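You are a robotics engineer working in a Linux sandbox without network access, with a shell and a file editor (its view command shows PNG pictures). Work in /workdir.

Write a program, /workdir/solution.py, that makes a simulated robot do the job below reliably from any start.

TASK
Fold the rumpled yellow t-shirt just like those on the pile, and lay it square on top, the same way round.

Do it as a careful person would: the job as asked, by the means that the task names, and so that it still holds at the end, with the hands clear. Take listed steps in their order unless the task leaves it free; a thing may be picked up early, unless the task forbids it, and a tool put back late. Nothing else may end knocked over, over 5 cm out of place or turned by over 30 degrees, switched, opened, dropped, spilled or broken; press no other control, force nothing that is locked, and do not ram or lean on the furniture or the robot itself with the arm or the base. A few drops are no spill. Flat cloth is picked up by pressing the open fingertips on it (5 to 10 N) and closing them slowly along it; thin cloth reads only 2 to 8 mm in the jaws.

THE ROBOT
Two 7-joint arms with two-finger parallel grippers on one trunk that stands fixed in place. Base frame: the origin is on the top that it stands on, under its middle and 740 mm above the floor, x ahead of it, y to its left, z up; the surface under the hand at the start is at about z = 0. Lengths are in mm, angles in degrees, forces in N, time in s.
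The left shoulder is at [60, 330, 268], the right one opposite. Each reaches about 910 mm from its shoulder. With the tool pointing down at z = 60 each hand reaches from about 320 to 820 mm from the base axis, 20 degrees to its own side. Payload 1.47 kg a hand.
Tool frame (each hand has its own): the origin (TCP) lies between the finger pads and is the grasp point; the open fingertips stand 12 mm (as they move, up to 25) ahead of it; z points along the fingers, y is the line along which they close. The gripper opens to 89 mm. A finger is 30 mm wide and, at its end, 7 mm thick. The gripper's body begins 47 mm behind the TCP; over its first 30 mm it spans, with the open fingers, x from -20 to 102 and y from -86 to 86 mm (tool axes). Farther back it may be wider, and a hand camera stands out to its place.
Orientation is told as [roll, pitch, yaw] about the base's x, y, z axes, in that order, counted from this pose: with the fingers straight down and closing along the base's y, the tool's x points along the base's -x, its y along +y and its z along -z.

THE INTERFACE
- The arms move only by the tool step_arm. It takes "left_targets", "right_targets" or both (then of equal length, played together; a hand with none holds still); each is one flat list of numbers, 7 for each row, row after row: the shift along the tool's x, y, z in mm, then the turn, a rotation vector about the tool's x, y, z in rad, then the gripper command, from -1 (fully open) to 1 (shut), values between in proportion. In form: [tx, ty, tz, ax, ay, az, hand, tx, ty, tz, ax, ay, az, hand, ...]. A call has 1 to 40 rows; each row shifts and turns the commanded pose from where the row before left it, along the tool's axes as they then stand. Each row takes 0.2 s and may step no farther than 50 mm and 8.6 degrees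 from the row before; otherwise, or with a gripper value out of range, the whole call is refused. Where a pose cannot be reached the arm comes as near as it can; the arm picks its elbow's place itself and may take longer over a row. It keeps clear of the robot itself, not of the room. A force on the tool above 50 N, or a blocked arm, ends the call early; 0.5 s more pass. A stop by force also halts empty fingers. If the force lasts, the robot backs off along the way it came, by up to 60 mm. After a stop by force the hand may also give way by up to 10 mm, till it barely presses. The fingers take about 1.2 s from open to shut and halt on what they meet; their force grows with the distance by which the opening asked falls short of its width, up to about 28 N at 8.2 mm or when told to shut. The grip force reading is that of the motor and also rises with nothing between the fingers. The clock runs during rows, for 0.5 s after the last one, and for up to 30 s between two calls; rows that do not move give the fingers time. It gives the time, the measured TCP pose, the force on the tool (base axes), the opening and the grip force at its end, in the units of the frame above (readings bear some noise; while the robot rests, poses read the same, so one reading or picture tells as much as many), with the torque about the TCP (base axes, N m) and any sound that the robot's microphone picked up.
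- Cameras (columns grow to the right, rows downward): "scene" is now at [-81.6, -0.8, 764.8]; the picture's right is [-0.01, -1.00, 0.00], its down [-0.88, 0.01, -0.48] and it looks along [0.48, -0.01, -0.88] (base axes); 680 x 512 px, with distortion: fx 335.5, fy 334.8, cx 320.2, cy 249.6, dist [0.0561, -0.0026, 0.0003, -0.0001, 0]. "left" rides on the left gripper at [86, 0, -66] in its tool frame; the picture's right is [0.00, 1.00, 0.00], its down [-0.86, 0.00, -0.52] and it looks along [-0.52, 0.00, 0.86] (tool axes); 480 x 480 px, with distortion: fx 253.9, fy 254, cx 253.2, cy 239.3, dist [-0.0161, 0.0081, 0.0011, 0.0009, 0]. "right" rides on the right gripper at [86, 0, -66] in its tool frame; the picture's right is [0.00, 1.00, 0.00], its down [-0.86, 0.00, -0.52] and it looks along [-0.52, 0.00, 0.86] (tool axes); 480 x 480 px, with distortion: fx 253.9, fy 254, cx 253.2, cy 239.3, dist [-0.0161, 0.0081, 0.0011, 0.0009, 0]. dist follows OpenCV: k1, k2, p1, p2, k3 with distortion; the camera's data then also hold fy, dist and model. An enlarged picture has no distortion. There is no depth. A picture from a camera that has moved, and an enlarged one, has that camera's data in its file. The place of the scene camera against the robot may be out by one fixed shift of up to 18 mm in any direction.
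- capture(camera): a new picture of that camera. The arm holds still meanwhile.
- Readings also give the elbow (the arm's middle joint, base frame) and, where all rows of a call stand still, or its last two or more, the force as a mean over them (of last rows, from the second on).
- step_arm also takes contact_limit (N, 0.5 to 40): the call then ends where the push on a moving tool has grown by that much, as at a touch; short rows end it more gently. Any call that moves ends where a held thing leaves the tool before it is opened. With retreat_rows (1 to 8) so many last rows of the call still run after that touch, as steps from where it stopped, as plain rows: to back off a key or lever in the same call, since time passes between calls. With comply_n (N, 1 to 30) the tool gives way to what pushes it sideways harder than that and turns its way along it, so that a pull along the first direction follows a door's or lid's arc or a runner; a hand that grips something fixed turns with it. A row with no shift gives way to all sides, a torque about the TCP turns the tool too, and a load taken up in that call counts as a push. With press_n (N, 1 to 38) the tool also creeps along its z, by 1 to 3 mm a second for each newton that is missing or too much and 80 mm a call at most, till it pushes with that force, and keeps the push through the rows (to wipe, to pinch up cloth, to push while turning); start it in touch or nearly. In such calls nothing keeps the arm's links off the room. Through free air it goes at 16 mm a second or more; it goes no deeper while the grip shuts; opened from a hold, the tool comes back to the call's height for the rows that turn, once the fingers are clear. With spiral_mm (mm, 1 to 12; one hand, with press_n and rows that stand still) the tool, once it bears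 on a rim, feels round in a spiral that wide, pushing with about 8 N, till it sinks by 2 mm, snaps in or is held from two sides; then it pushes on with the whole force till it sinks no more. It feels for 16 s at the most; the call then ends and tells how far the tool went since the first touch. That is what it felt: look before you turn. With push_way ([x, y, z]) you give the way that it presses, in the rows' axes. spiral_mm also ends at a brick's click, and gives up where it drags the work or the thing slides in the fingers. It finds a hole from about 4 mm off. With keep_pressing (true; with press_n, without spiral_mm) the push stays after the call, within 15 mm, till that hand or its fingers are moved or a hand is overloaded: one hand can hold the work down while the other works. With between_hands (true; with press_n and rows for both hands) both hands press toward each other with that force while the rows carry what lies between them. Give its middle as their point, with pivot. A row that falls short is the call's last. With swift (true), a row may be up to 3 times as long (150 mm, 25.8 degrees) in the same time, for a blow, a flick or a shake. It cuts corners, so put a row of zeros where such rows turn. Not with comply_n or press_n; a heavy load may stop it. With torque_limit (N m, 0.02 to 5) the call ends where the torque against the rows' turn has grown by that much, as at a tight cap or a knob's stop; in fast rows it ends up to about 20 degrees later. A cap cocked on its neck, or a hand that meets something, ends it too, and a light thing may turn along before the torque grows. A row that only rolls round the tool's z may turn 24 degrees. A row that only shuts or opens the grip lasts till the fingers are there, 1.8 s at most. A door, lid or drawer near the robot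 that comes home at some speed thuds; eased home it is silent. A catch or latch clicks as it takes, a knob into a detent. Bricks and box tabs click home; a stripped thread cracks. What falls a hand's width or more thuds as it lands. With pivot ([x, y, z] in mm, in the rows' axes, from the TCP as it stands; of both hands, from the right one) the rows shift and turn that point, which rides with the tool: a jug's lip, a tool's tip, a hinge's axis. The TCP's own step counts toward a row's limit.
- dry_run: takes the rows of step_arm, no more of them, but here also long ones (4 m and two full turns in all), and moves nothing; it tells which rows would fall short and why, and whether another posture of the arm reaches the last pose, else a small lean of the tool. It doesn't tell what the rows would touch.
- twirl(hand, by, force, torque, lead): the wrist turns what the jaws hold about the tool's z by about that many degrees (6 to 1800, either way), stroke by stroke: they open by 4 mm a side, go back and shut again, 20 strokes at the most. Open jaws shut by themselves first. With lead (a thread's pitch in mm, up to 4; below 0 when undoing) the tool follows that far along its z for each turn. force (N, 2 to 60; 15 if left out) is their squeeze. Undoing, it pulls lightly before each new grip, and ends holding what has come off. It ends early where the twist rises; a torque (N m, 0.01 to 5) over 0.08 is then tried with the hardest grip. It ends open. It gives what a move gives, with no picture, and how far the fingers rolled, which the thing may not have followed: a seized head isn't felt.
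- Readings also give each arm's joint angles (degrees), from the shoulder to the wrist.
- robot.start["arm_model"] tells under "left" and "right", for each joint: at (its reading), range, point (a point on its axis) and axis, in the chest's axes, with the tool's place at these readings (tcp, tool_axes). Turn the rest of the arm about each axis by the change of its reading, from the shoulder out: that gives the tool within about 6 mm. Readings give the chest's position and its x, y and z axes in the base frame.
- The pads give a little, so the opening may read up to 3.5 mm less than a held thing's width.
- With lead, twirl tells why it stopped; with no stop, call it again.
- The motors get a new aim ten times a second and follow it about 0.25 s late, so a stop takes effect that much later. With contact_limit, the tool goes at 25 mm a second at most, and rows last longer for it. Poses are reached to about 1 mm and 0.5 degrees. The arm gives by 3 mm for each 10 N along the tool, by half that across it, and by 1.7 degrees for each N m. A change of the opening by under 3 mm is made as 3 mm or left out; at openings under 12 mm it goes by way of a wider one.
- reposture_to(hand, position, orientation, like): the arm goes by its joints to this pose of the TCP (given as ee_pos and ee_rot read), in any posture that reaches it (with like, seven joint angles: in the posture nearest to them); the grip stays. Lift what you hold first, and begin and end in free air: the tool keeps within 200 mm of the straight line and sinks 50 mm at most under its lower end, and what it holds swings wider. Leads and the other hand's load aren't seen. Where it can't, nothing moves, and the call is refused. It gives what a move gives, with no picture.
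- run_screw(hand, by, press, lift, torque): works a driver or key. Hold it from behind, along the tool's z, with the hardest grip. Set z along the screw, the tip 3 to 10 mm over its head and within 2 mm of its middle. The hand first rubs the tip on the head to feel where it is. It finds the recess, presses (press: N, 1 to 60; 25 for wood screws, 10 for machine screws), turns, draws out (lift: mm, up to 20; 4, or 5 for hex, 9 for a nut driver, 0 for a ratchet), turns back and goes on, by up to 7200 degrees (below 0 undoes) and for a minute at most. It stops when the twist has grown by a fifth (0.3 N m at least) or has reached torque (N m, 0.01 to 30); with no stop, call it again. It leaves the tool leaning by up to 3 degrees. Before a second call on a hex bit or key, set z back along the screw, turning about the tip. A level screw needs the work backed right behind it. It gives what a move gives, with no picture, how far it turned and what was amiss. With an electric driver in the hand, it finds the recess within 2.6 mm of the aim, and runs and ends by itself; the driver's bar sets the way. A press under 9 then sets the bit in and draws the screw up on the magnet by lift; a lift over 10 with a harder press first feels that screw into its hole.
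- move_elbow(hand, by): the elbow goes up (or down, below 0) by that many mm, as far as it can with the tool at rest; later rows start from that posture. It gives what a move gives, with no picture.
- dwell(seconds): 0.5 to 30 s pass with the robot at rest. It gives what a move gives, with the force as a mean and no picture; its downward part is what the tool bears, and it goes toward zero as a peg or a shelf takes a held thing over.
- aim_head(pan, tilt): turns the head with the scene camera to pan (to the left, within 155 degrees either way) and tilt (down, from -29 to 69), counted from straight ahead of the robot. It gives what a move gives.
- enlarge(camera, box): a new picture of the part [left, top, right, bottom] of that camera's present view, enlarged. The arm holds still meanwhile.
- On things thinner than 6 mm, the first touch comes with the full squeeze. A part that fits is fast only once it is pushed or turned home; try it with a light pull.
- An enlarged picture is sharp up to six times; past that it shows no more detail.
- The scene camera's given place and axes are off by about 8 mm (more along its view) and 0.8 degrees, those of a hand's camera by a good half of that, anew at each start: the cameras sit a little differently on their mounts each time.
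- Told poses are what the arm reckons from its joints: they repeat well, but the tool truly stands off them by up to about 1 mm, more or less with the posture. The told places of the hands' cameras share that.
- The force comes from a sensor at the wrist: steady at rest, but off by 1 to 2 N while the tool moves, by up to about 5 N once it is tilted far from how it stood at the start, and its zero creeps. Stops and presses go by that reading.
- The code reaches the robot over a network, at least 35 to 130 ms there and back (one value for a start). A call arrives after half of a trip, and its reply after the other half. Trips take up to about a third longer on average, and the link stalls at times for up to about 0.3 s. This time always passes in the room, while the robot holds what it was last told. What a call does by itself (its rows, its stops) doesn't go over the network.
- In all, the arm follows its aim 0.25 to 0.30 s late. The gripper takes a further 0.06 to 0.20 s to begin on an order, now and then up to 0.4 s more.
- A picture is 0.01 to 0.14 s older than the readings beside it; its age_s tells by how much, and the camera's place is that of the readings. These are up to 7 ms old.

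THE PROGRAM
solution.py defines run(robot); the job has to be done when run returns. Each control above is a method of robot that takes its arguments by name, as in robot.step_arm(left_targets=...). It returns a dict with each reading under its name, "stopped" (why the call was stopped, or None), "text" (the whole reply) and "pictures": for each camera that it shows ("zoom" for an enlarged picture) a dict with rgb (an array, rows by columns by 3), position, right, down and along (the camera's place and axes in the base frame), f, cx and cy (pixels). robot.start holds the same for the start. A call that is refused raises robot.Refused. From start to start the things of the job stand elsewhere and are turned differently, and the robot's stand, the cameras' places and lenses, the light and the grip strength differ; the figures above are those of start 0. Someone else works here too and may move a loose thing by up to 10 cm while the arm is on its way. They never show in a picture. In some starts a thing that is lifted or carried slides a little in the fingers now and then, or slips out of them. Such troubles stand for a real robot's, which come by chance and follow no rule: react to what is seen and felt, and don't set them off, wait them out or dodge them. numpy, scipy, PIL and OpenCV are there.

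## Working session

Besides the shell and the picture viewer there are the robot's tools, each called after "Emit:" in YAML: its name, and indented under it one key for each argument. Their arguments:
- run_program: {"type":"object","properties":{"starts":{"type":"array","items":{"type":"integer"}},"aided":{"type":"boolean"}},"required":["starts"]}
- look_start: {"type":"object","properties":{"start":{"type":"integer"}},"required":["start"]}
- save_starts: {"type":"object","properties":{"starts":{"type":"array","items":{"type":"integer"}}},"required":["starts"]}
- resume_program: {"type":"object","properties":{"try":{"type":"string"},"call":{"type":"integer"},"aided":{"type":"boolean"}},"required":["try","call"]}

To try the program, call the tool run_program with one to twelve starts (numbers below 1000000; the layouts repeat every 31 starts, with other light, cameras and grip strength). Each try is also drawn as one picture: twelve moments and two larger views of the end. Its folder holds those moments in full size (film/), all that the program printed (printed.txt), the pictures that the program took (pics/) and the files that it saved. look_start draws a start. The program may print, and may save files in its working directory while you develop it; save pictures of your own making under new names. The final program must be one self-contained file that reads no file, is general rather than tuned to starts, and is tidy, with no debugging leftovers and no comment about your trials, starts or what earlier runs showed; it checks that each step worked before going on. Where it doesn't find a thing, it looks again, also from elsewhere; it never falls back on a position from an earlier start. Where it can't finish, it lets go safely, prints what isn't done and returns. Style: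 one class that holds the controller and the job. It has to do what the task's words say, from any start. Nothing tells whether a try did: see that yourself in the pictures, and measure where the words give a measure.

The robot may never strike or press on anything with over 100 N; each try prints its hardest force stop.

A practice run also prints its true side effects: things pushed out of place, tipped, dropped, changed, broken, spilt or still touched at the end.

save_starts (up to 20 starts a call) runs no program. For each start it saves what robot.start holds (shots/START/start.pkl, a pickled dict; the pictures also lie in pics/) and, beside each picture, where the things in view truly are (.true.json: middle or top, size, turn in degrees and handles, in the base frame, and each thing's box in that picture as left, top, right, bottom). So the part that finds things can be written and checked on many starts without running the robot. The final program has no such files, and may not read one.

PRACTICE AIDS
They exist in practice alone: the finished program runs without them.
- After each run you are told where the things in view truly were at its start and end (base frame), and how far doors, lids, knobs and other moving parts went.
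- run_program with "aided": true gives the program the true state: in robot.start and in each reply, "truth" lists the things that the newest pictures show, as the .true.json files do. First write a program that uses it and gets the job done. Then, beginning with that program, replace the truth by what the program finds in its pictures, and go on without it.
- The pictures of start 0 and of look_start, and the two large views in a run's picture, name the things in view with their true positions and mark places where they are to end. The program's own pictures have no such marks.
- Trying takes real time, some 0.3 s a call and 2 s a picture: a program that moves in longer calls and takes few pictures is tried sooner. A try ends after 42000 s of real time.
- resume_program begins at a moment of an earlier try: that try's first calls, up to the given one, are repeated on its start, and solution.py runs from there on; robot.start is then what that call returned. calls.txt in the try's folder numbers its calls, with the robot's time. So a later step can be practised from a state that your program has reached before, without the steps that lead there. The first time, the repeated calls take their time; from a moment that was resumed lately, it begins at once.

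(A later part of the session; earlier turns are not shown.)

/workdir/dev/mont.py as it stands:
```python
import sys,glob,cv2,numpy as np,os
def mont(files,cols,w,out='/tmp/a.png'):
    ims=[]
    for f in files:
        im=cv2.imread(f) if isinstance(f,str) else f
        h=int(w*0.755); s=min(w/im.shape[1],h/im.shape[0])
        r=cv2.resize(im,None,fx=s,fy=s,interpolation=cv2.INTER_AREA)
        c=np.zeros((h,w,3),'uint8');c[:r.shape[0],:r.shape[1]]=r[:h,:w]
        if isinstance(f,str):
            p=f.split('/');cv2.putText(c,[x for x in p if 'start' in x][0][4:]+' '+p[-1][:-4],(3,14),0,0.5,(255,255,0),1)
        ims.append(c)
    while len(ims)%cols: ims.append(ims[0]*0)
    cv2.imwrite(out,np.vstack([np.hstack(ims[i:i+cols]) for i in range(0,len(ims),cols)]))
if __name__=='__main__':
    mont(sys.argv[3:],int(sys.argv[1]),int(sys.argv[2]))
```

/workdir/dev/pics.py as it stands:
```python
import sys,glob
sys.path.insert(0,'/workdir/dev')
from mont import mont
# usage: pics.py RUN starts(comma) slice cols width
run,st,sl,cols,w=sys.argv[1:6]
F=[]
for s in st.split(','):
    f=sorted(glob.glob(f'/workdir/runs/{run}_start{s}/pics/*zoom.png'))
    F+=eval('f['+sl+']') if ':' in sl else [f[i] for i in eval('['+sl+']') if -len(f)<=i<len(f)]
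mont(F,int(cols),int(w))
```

View /tmp/a.png

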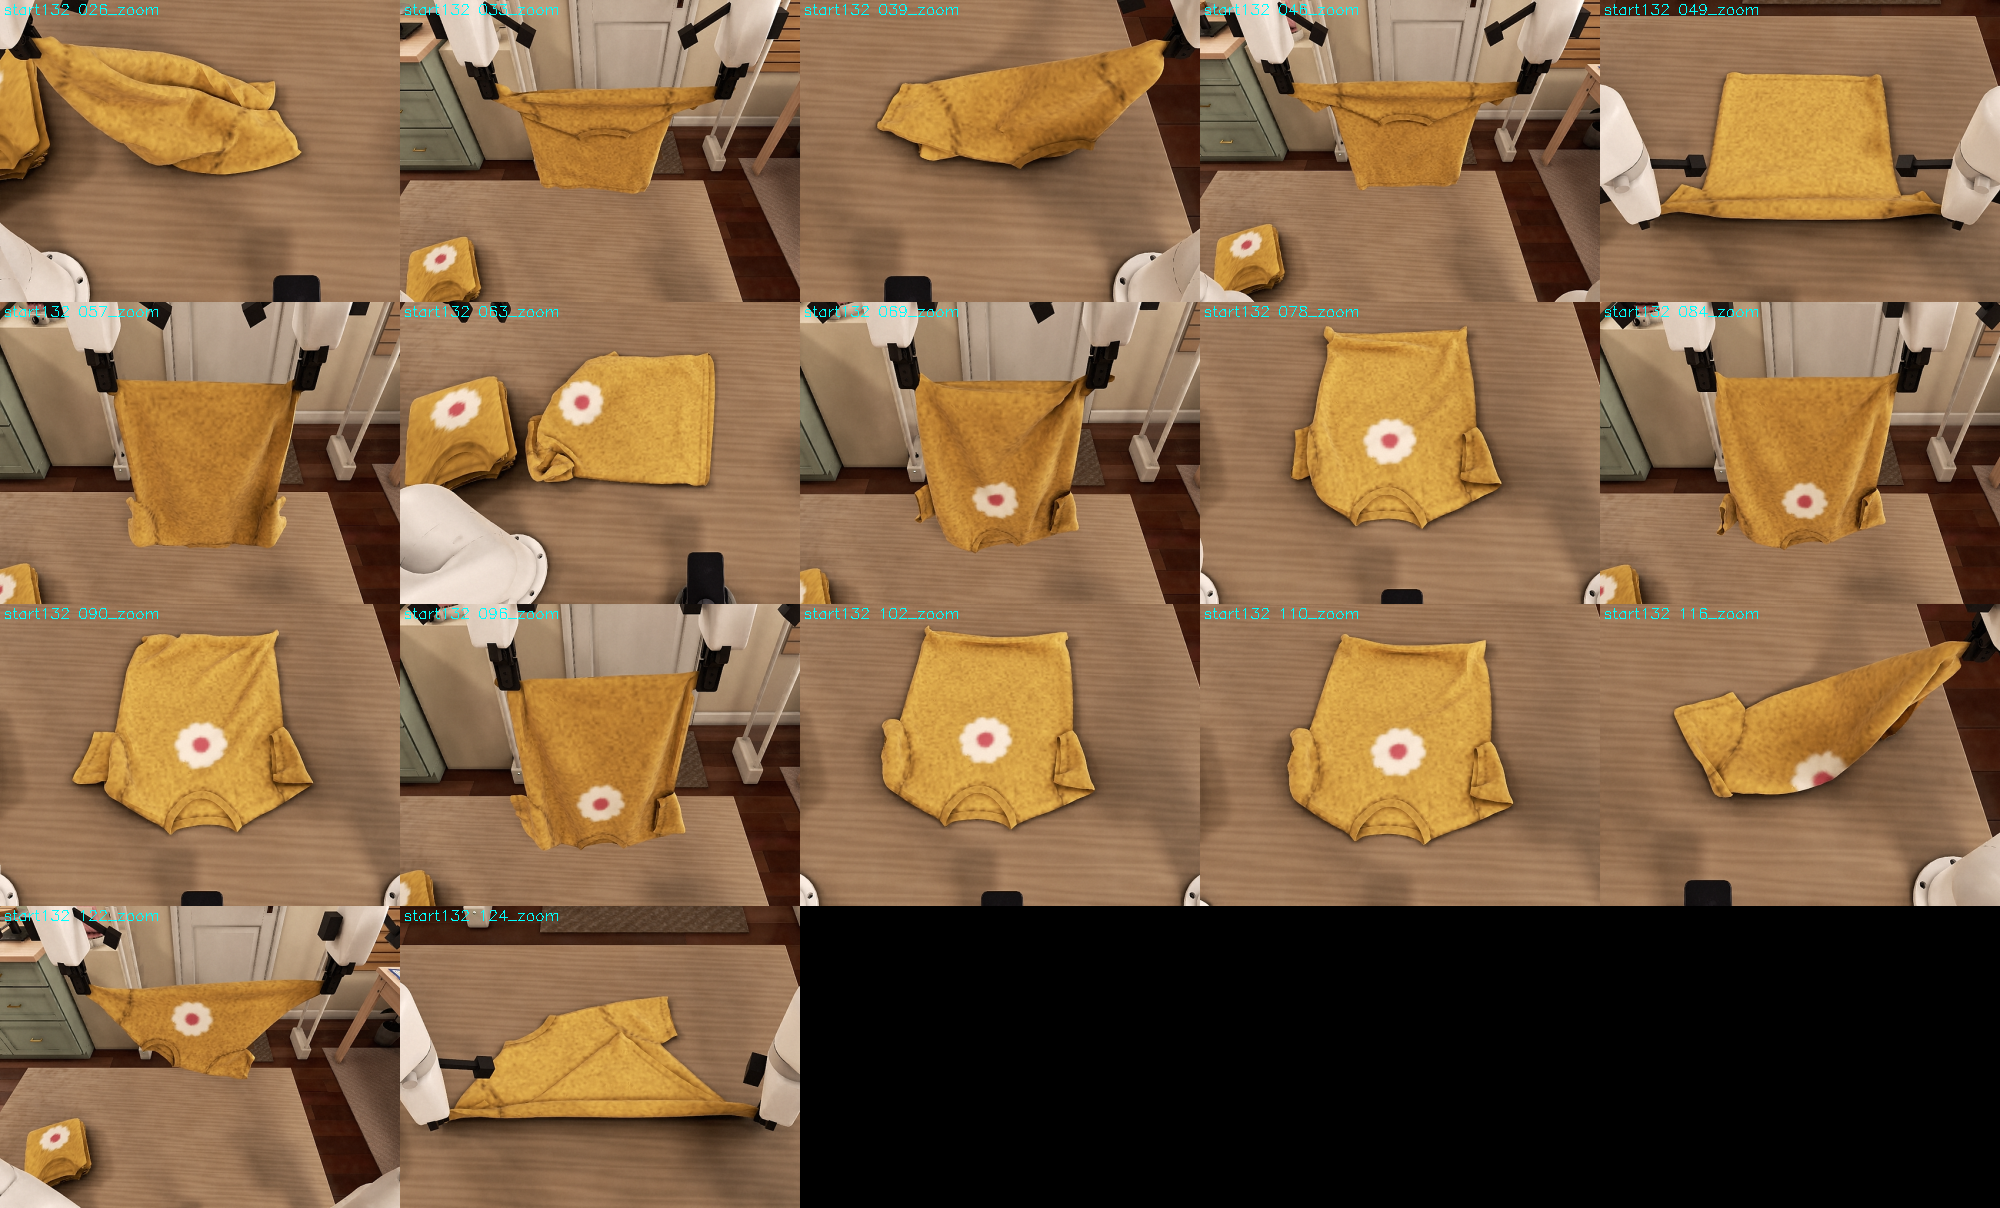

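```bash
cd /workdir/dev; python3 pics.py 016 141 5: 5 400; cp /tmp/a.png /tmp/b.png; python3 pics.py 016 144 5: 6 333
```

```text
(no output)
```

View /tmp/b.png

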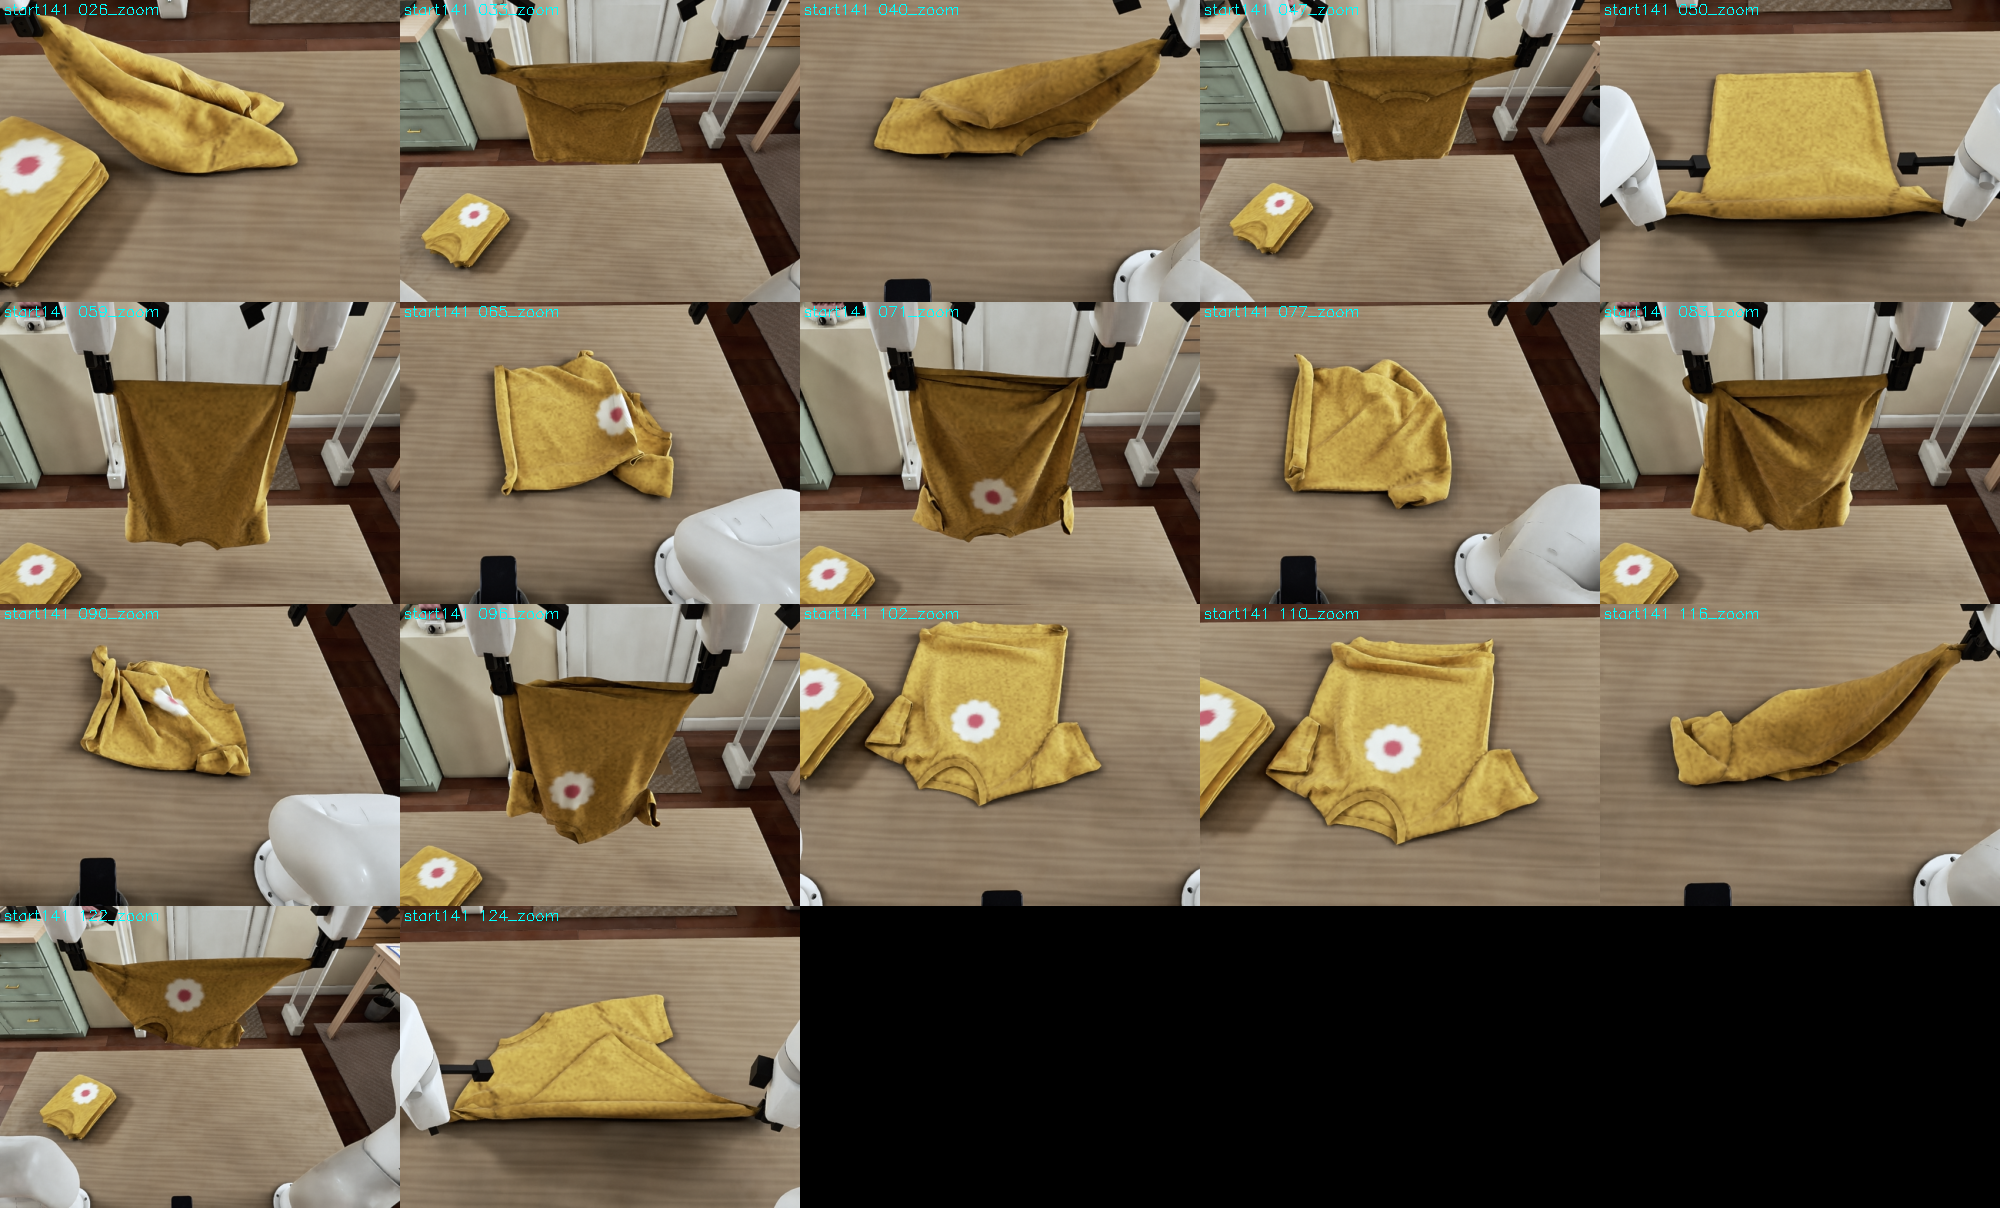

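View /tmp/a.png

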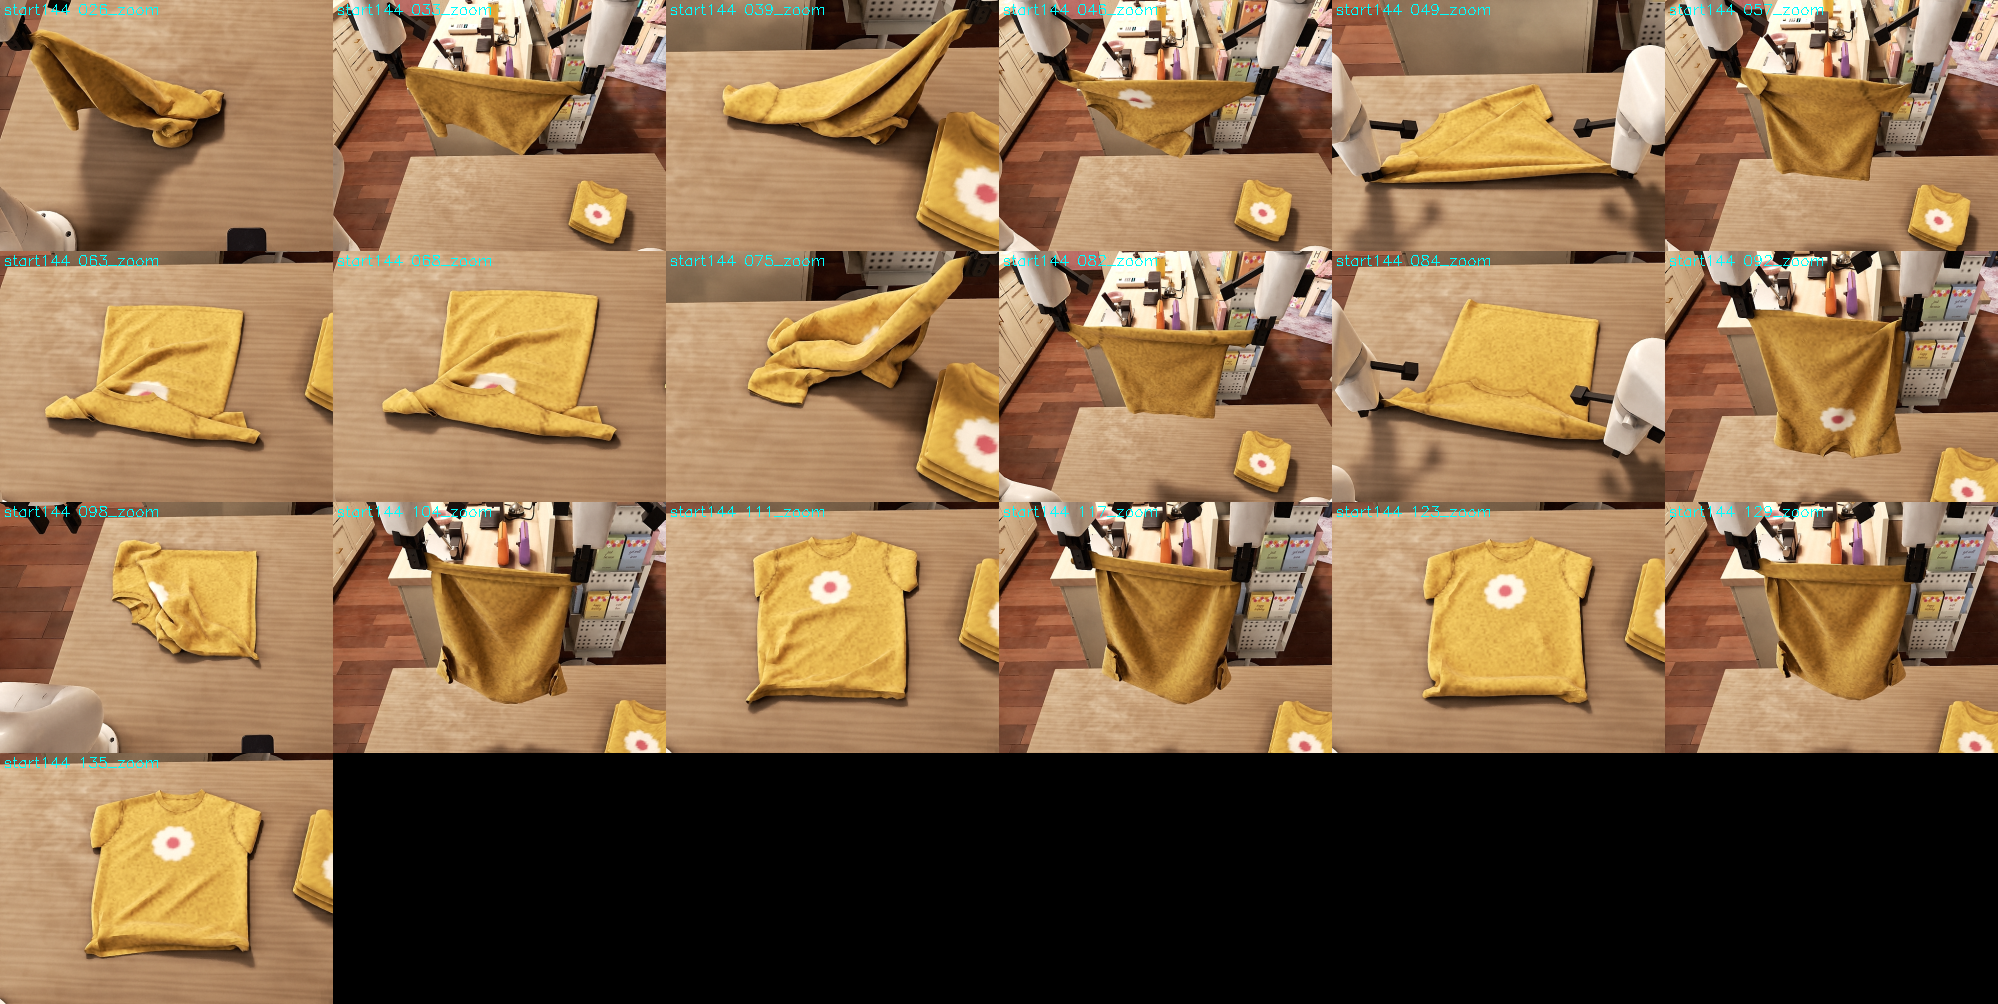

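```bash
cd /workdir/dev; python3 pics.py 016 126,127,134 -8: 6 333; for s in 126 127 134; do echo == $s; grep -E "^(hanging|match|flat|Starting|tuck|strip|edge -?1 |laid|stack|TIMEOUT)" ../runs/016_start$s/log.txt | tr '\n' ';' | cut -c1-1500; echo; done
```

```text
== 126
hanging 464 260.0 704.0;hanging 527 292.0 6180.0;match [62. 61. 43.] 461 [-158. -155.];hanging 479 360.0 0.0;match [ 548.  151. -184.] 489 [293.  22.];hanging 302 444.0 6892.0;hanging 280 438.0 0.0;flat [188.  69.   1.] 524 0.995 6020.0 [263. -10.];tuck 1 22;edge 1 [101. 105. 102. 100. 100. 100. 101. 103. 103. 103. 100. 100. 100. 102.;tuck -1 30;edge 1 [ 99.  99.  98.  98.  98. 100.  99.  99.  97.  97.  96.  96.  94.  96.;edge -1 [-84. -82. -81. -81. -81. -79. -80. -80. -80. -78. -79. -79. -79. -79.;strip 1.1 -23 412 [180. 177.];stack 104 {'left': [193.0, -234.0, 98.0, -59.0, 5.0, -18.0, 0.0], 'right': [249.0, -348.0, 94.0, -59.0, 25.0, 36.0, 0.0]};laid [[ 21. -42.]] [(10, np.float64(1984.0)), (15, np.float64(828.0)), (20, np.float64(228.0)), (25, np.float64(0.0)), (30, np.float64(0.0))];

== 127
hanging 441 280.0 492.0;hanging 499 262.0 268.0;match [120. -26.  32.] 474 [-160. -134.];hanging 498 350.0 0.0;match [575. 105. 178.] 798 [295.   9.];hanging 312 440.0 5640.0;hanging 307 412.0 0.0;flat [178.   3.  -4.] 667 0.998 6328.0 [265.   3.];tuck 1 23;edge 1 [101. 102. 104. 103. 104. 105. 104. 106. 105. 106. 105. 105. 106. 107.;tuck -1 37;edge 1 [ 95.  96.  98.  99. 100.  99. 100. 100. 101. 100.  99.  99. 100.  99.;edge -1 [-78. -77. -76. -75. -75. -74. -73. -74. -74. -73. -74. -73. -74. -74.;strip -3.3 -25 414 [174. 173.];stack 112 {'left': [211.0, -299.0, 98.0, -86.0, -4.0, -18.0, 0.0], 'right': [211.0, -423.0, 94.0, -86.0, 39.0, 21.0, 0.0]};laid [[19. -9.]] [(10, np.float64(444.0)), (15, np.float64(88.0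)), (20, np.float64(16.0)), (25, np.float64(0.0)), (30, np.float64(0.0))];

== 134
hanging 443 276.0 0.0;hanging 512 256.0 0.0;match [ 115. -155.   37.] 491 [-153. -155.];hanging 514 348.0 0.0;match [527. -30. 186.] 804 [300.   2.];hanging 290 416.0 5472.0;flat [ 622. -217.  153.] 777 1.0 6176.0 [273.   0.];tuck 1 46;edge 1 [107. 108. 109. 108. 108. 108. 108. 107. 108. 108. 107. 108. 107. 108.;tuck -1 21;edge 1 [102. 104. 105. 104. 105. 104. 102. 101. 102. 101. 102. 102. 100. 101.;edge -1 [-75. -75. -75. -75. -74. -74. -74. -72. -71. -70. -71. -72. -71. -72.;strip 153.2 -21 427 [178. 173.];stack 292 {'left': [747.0, 50.0, 98.0, 4.0, -27.0, -7.0, 0.0], 'right': [639.0, 18.0, 93.0, 4.0, 15.0, 41.0, 0.0]};laid [[  8. -31.]] [(10, np.float64(2688.0)), (15, np.float64(1780.0)), (20, np.float64(1252.0)), (25, np.float64(680.0)), (30, np.float64(340.0))];
```

View /tmp/a.png

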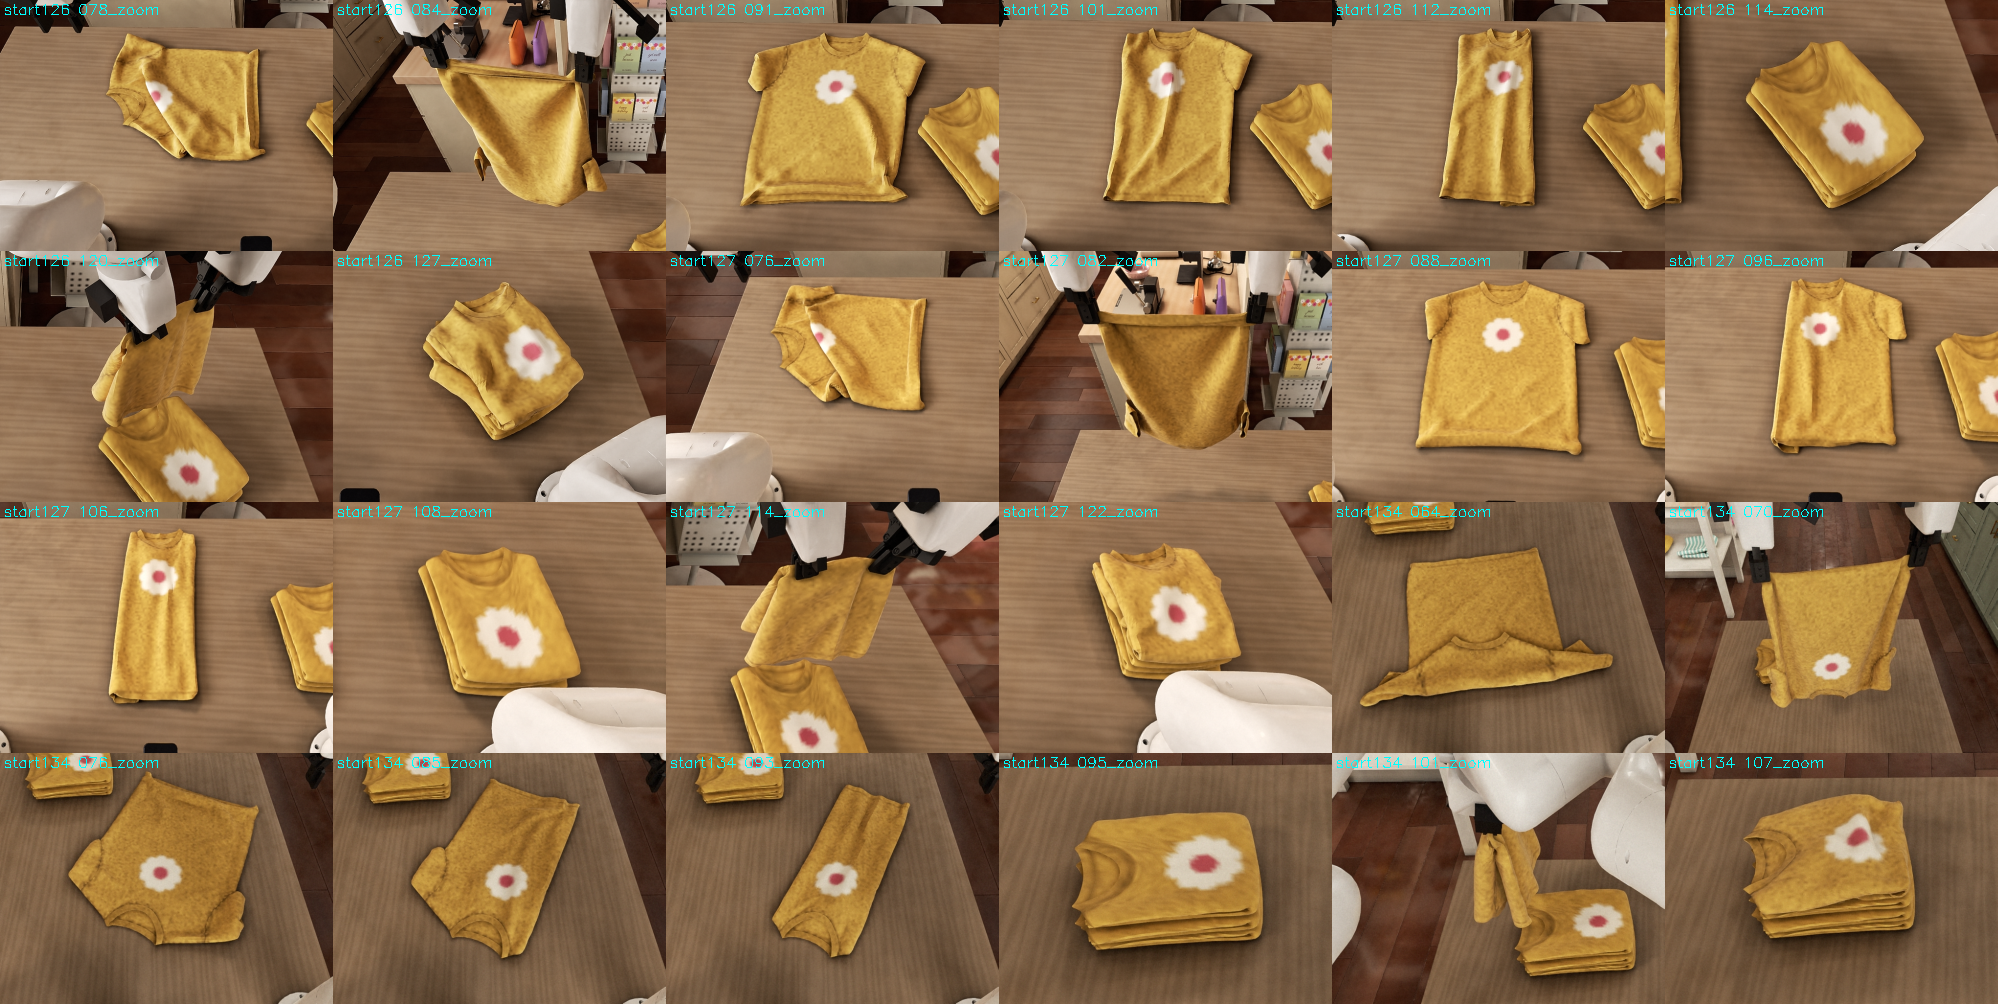

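```bash
cd /workdir/dev; python3 pics.py 016 126,127,134 -2: 3 660; ls ../runs/016_start127/ ../runs/016_start127/film; tail -22 ../runs/016_start127/log.txt | cut -c1-220
```

```text
../runs/016_start127/:
L02.pkl
L03.pkl
L04.pkl
L05.pkl
L06.pkl
L07.pkl
L08.pkl
L09.pkl
L10.pkl
P01.pkl
P11.pkl
P12.pkl
calls.txt
film
film.png
log.txt
pics
printed.txt
solution.py

../runs/016_start127/film:
00_0s.png
01_14s.png
02_20s.png
03_35s.png
04_55s.png
05_79s.png
06_91s.png
07_115s.png
08_141s.png
09_172s.png
10_204s.png
11_229s.png
     r [372, -53, 34, -93, 1, 18, 0] at [373.7, -51.7, 32.0] miss 2.8 F [0.8, 0.2, 6.8] w 7.0 25.5 q [2, 12, 38, 148, 31, 12, 102]
t=216.6  rows=21 
     l [400, -287, 333, -86, 1, -18, 0] at [399.9, -288.5, 325.9] miss 7.5 F [0.2, -0.5, -0.6] w 6.7 19.1 q [50, 39, 16, 52, -2, 74, -25]
     r [407, -404, 333, -86, -1, 18, 0] at [406.4, -403.8, 330.7] miss 2.8 F [0.4, -0.1, -0.4] w 7.0 25.4 q [-15, -19, -6, 119, 14, 87, 64]
zoom
t=220.3  rows=15 
     l [211, -299, 98, -86, -4, -18, 0] at [213.0, -300.8, 100.9] miss 3.5 F [1.5, 0.4, 2.7] w 6.7 19.1 q [60, 33, 17, 101, -1, 30, -12]
     r [211, -423, 94, -86, 39, 21, 0] at [212.2, -423.6, 96.9] miss 3.1 F [3.8, 1.3, 8.8] w 7.0 26.3 q [-29, -31, -40, 168, 10, 63, 19]
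t=221.6  rows=3 
     l [213, -301, 106, -86, -3, -19, 30] at [212.1, -300.3, 103.7] miss 2.4 F [0.0, 0.1, 0.3] w 30.0 0.0 q [59, 33, 18, 100, -1, 31, -12]
     r [211, -423, 105, -86, 39, 21, 30] at [210.6, -421.8, 104.5] miss 0.9 F [0.5, -0.1, 0.0] w 30.3 0.0 q [-30, -33, -39, 168, 10, 65, 21]
t=222.8  rows=3 
     l [215, -286, 146, -86, -4, -18, 30] at [214.7, -286.1, 146.3] miss 0.3 F [0.1, 0.0, 0.1] w 30.0 0.0 q [57, 27, 19, 102, 0, 35, -14]
     r [202, -449, 140, -86, 39, 21, 30] at [201.1, -448.8, 140.3] miss 0.7 F [0.2, -0.3, 0.0] w 30.3 0.1 q [-37, -42, -43, 166, 8, 71, 17]
t=223.9 {'swift': True} rows=11 
     l [370, 340, 330, 0, 0, 0, 50] at [215.2, -285.8, 171.8] miss 663.8 F [0.3, -0.1, 0.1] w 30.0 0.1 q [60, 27, 17, 95, -3, 47, -10]
     r [370, -340, 330, 0, 0, 0, 50] at [201.7, -448.4, 174.4] miss 253.5 F [0.0, 0.1, 0.0] w 30.3 0.0 q [-40, -54, -24, 166, 4, 76, 32]
   TEXT left hand out of reach, approached as far as the arm can: row 2 (row 2: the arm would meet the other arm; short by 8.0 mm and 2.0 degrees) | left joints allow a turn about the tool's z of: [0.0, 0.0] | right join
zoom
dump P12
laid [[19. -9.]] [(10, np.float64(444.0)), (15, np.float64(88.0)), (20, np.float64(16.0)), (25, np.float64(0.0)), (30, np.float64(0.0))]
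CHECK OK
```

View /tmp/a.png

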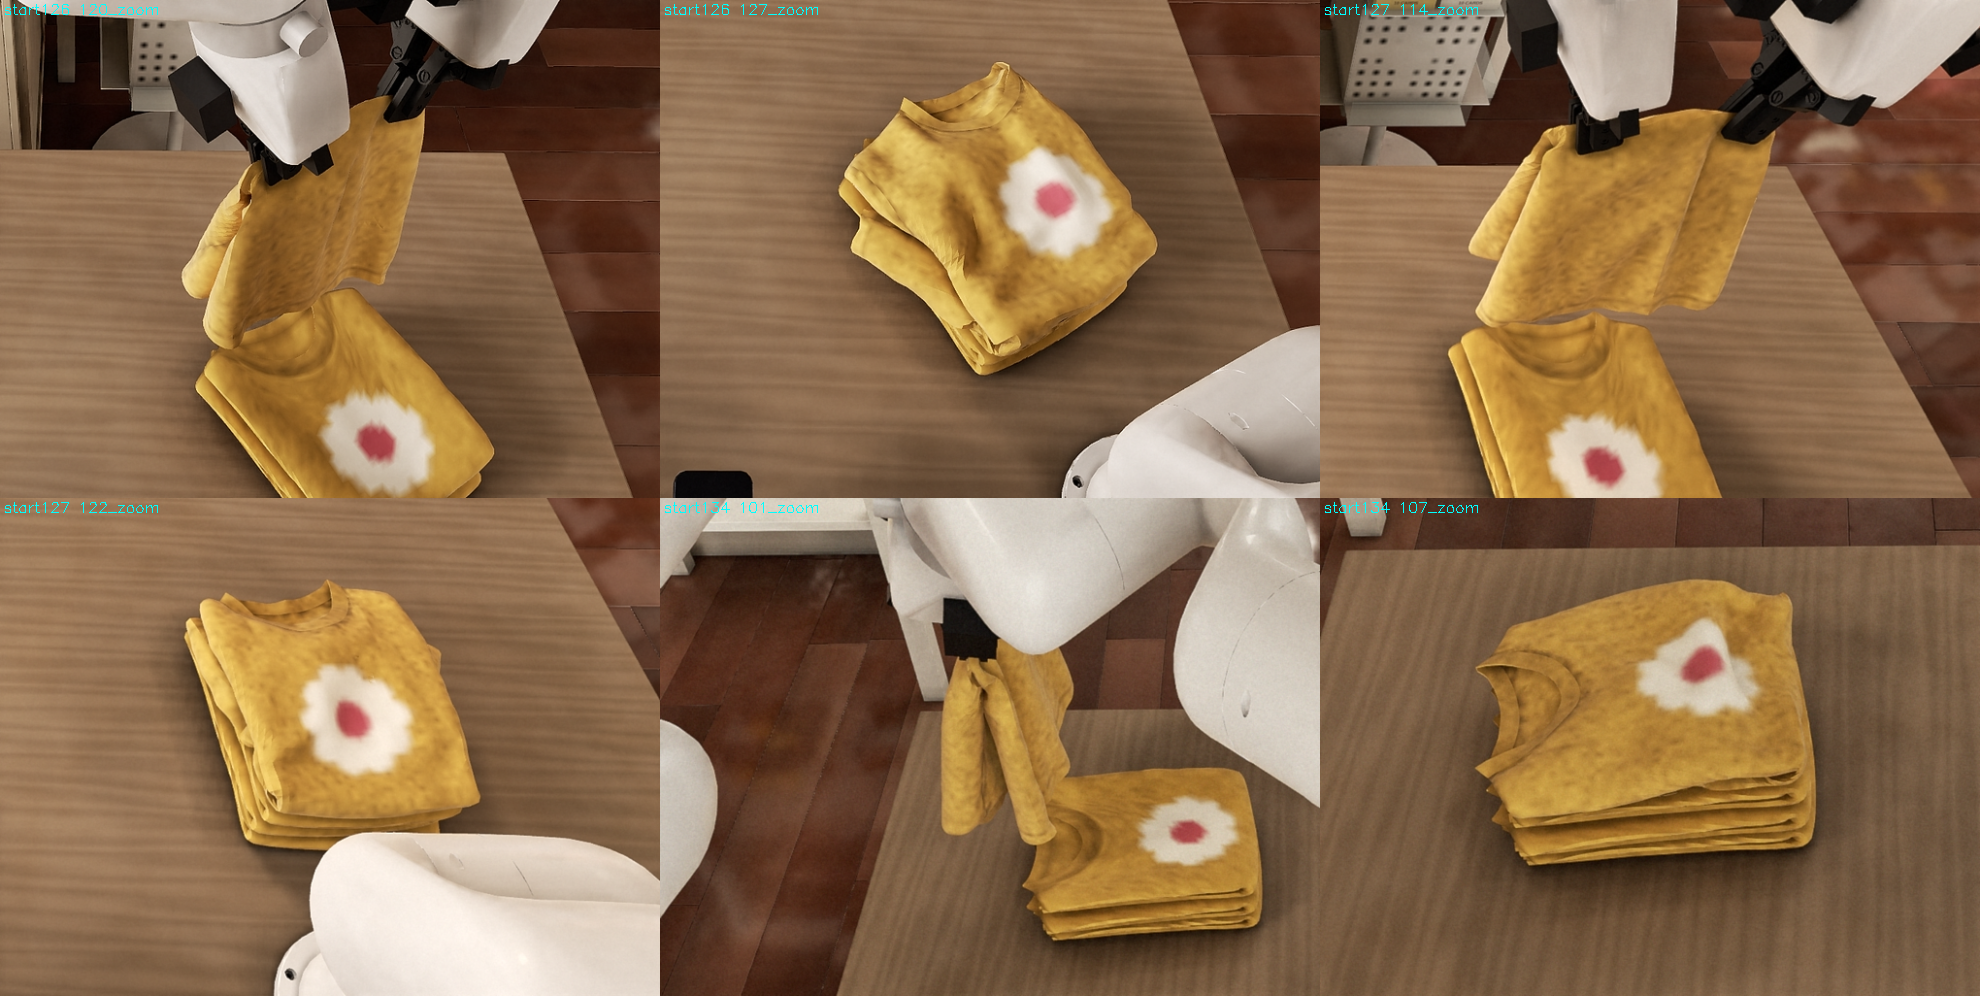

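```bash
cd /workdir/dev; python3 pics.py 016 125,140 4:16 6 333; cp /tmp/a.png /tmp/b.png;  python3 pics.py 016 151,129 4:16 6 333; for s in 140 151 129; do echo == $s; grep -E "^(hanging|match|flat|Starting|tuck|strip|TIMEOUT)" ../runs/016_start$s/log.txt | tr '\n' ';' | cut -c1-1200; echo; done
```

```text
== 140
hanging 449 264.0 1144.0;hanging 488 196.0 980.0;match [149. 180. -67.] 220 [-191.  180.];hanging 356 422.0 3500.0;match [281. -57.  13.] 260 [311.  57.];Starting over: the shirt's hem did not come free.;hanging 516 310.0 6648.0;match [ 132. -104.   37.] 588 [-148. -128.];hanging 521 328.0 276.0;match [ 544.   76. -179.] 615 [264.  52.];hanging 295 448.0 6156.0;hanging 276 442.0 84.0;flat [169.   3.  -3.] 775 0.99 6048.0 [269.  -1.];tuck 1 25;tuck -1 73;TIMEOUT;

== 151
hanging 436 288.0 204.0;hanging 520 236.0 124.0;match [ 306.  528. -119.] 103 [ 26. 212.];hanging 419 356.0 0.0;match [330.  98. 104.] 803 [ 122. -190.];Starting over: the shirt's hem did not come free.;hanging 525 270.0 0.0;match [129. 483. -46.] 481 [-141.  136.];hanging 532 358.0 3884.0;match [288. 275.   7.] 601 [292.   1.];hanging 305 432.0 0.0;flat [197. 171.  -2.] 645 0.999 6368.0 [264.   2.];tuck 1 267;tuck -1 22;strip -4.9 -33 407 [170. 184.];TIMEOUT;

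== 129
hanging 460 264.0 956.0;hanging 467 232.0 280.0;hanging 487 236.0 148.0;match [529. -84. 124.] 275 [  93. -144.];hanging 377 300.0 904.0;match [661. 259. 249.] 150 [-153. -259.];Starting over: the shirt's hem did not come free.;hanging 473 210.0 384.0;hanging 483 194.0 312.0;match [ 534.  161. -145.] 368 [110. 101.];hanging 339 326.0 444.0;match [ 179. -260.   52.] 110 [-173. -284.];Starting over: the shirt's hem did not come free.;TIMEOUT;
```

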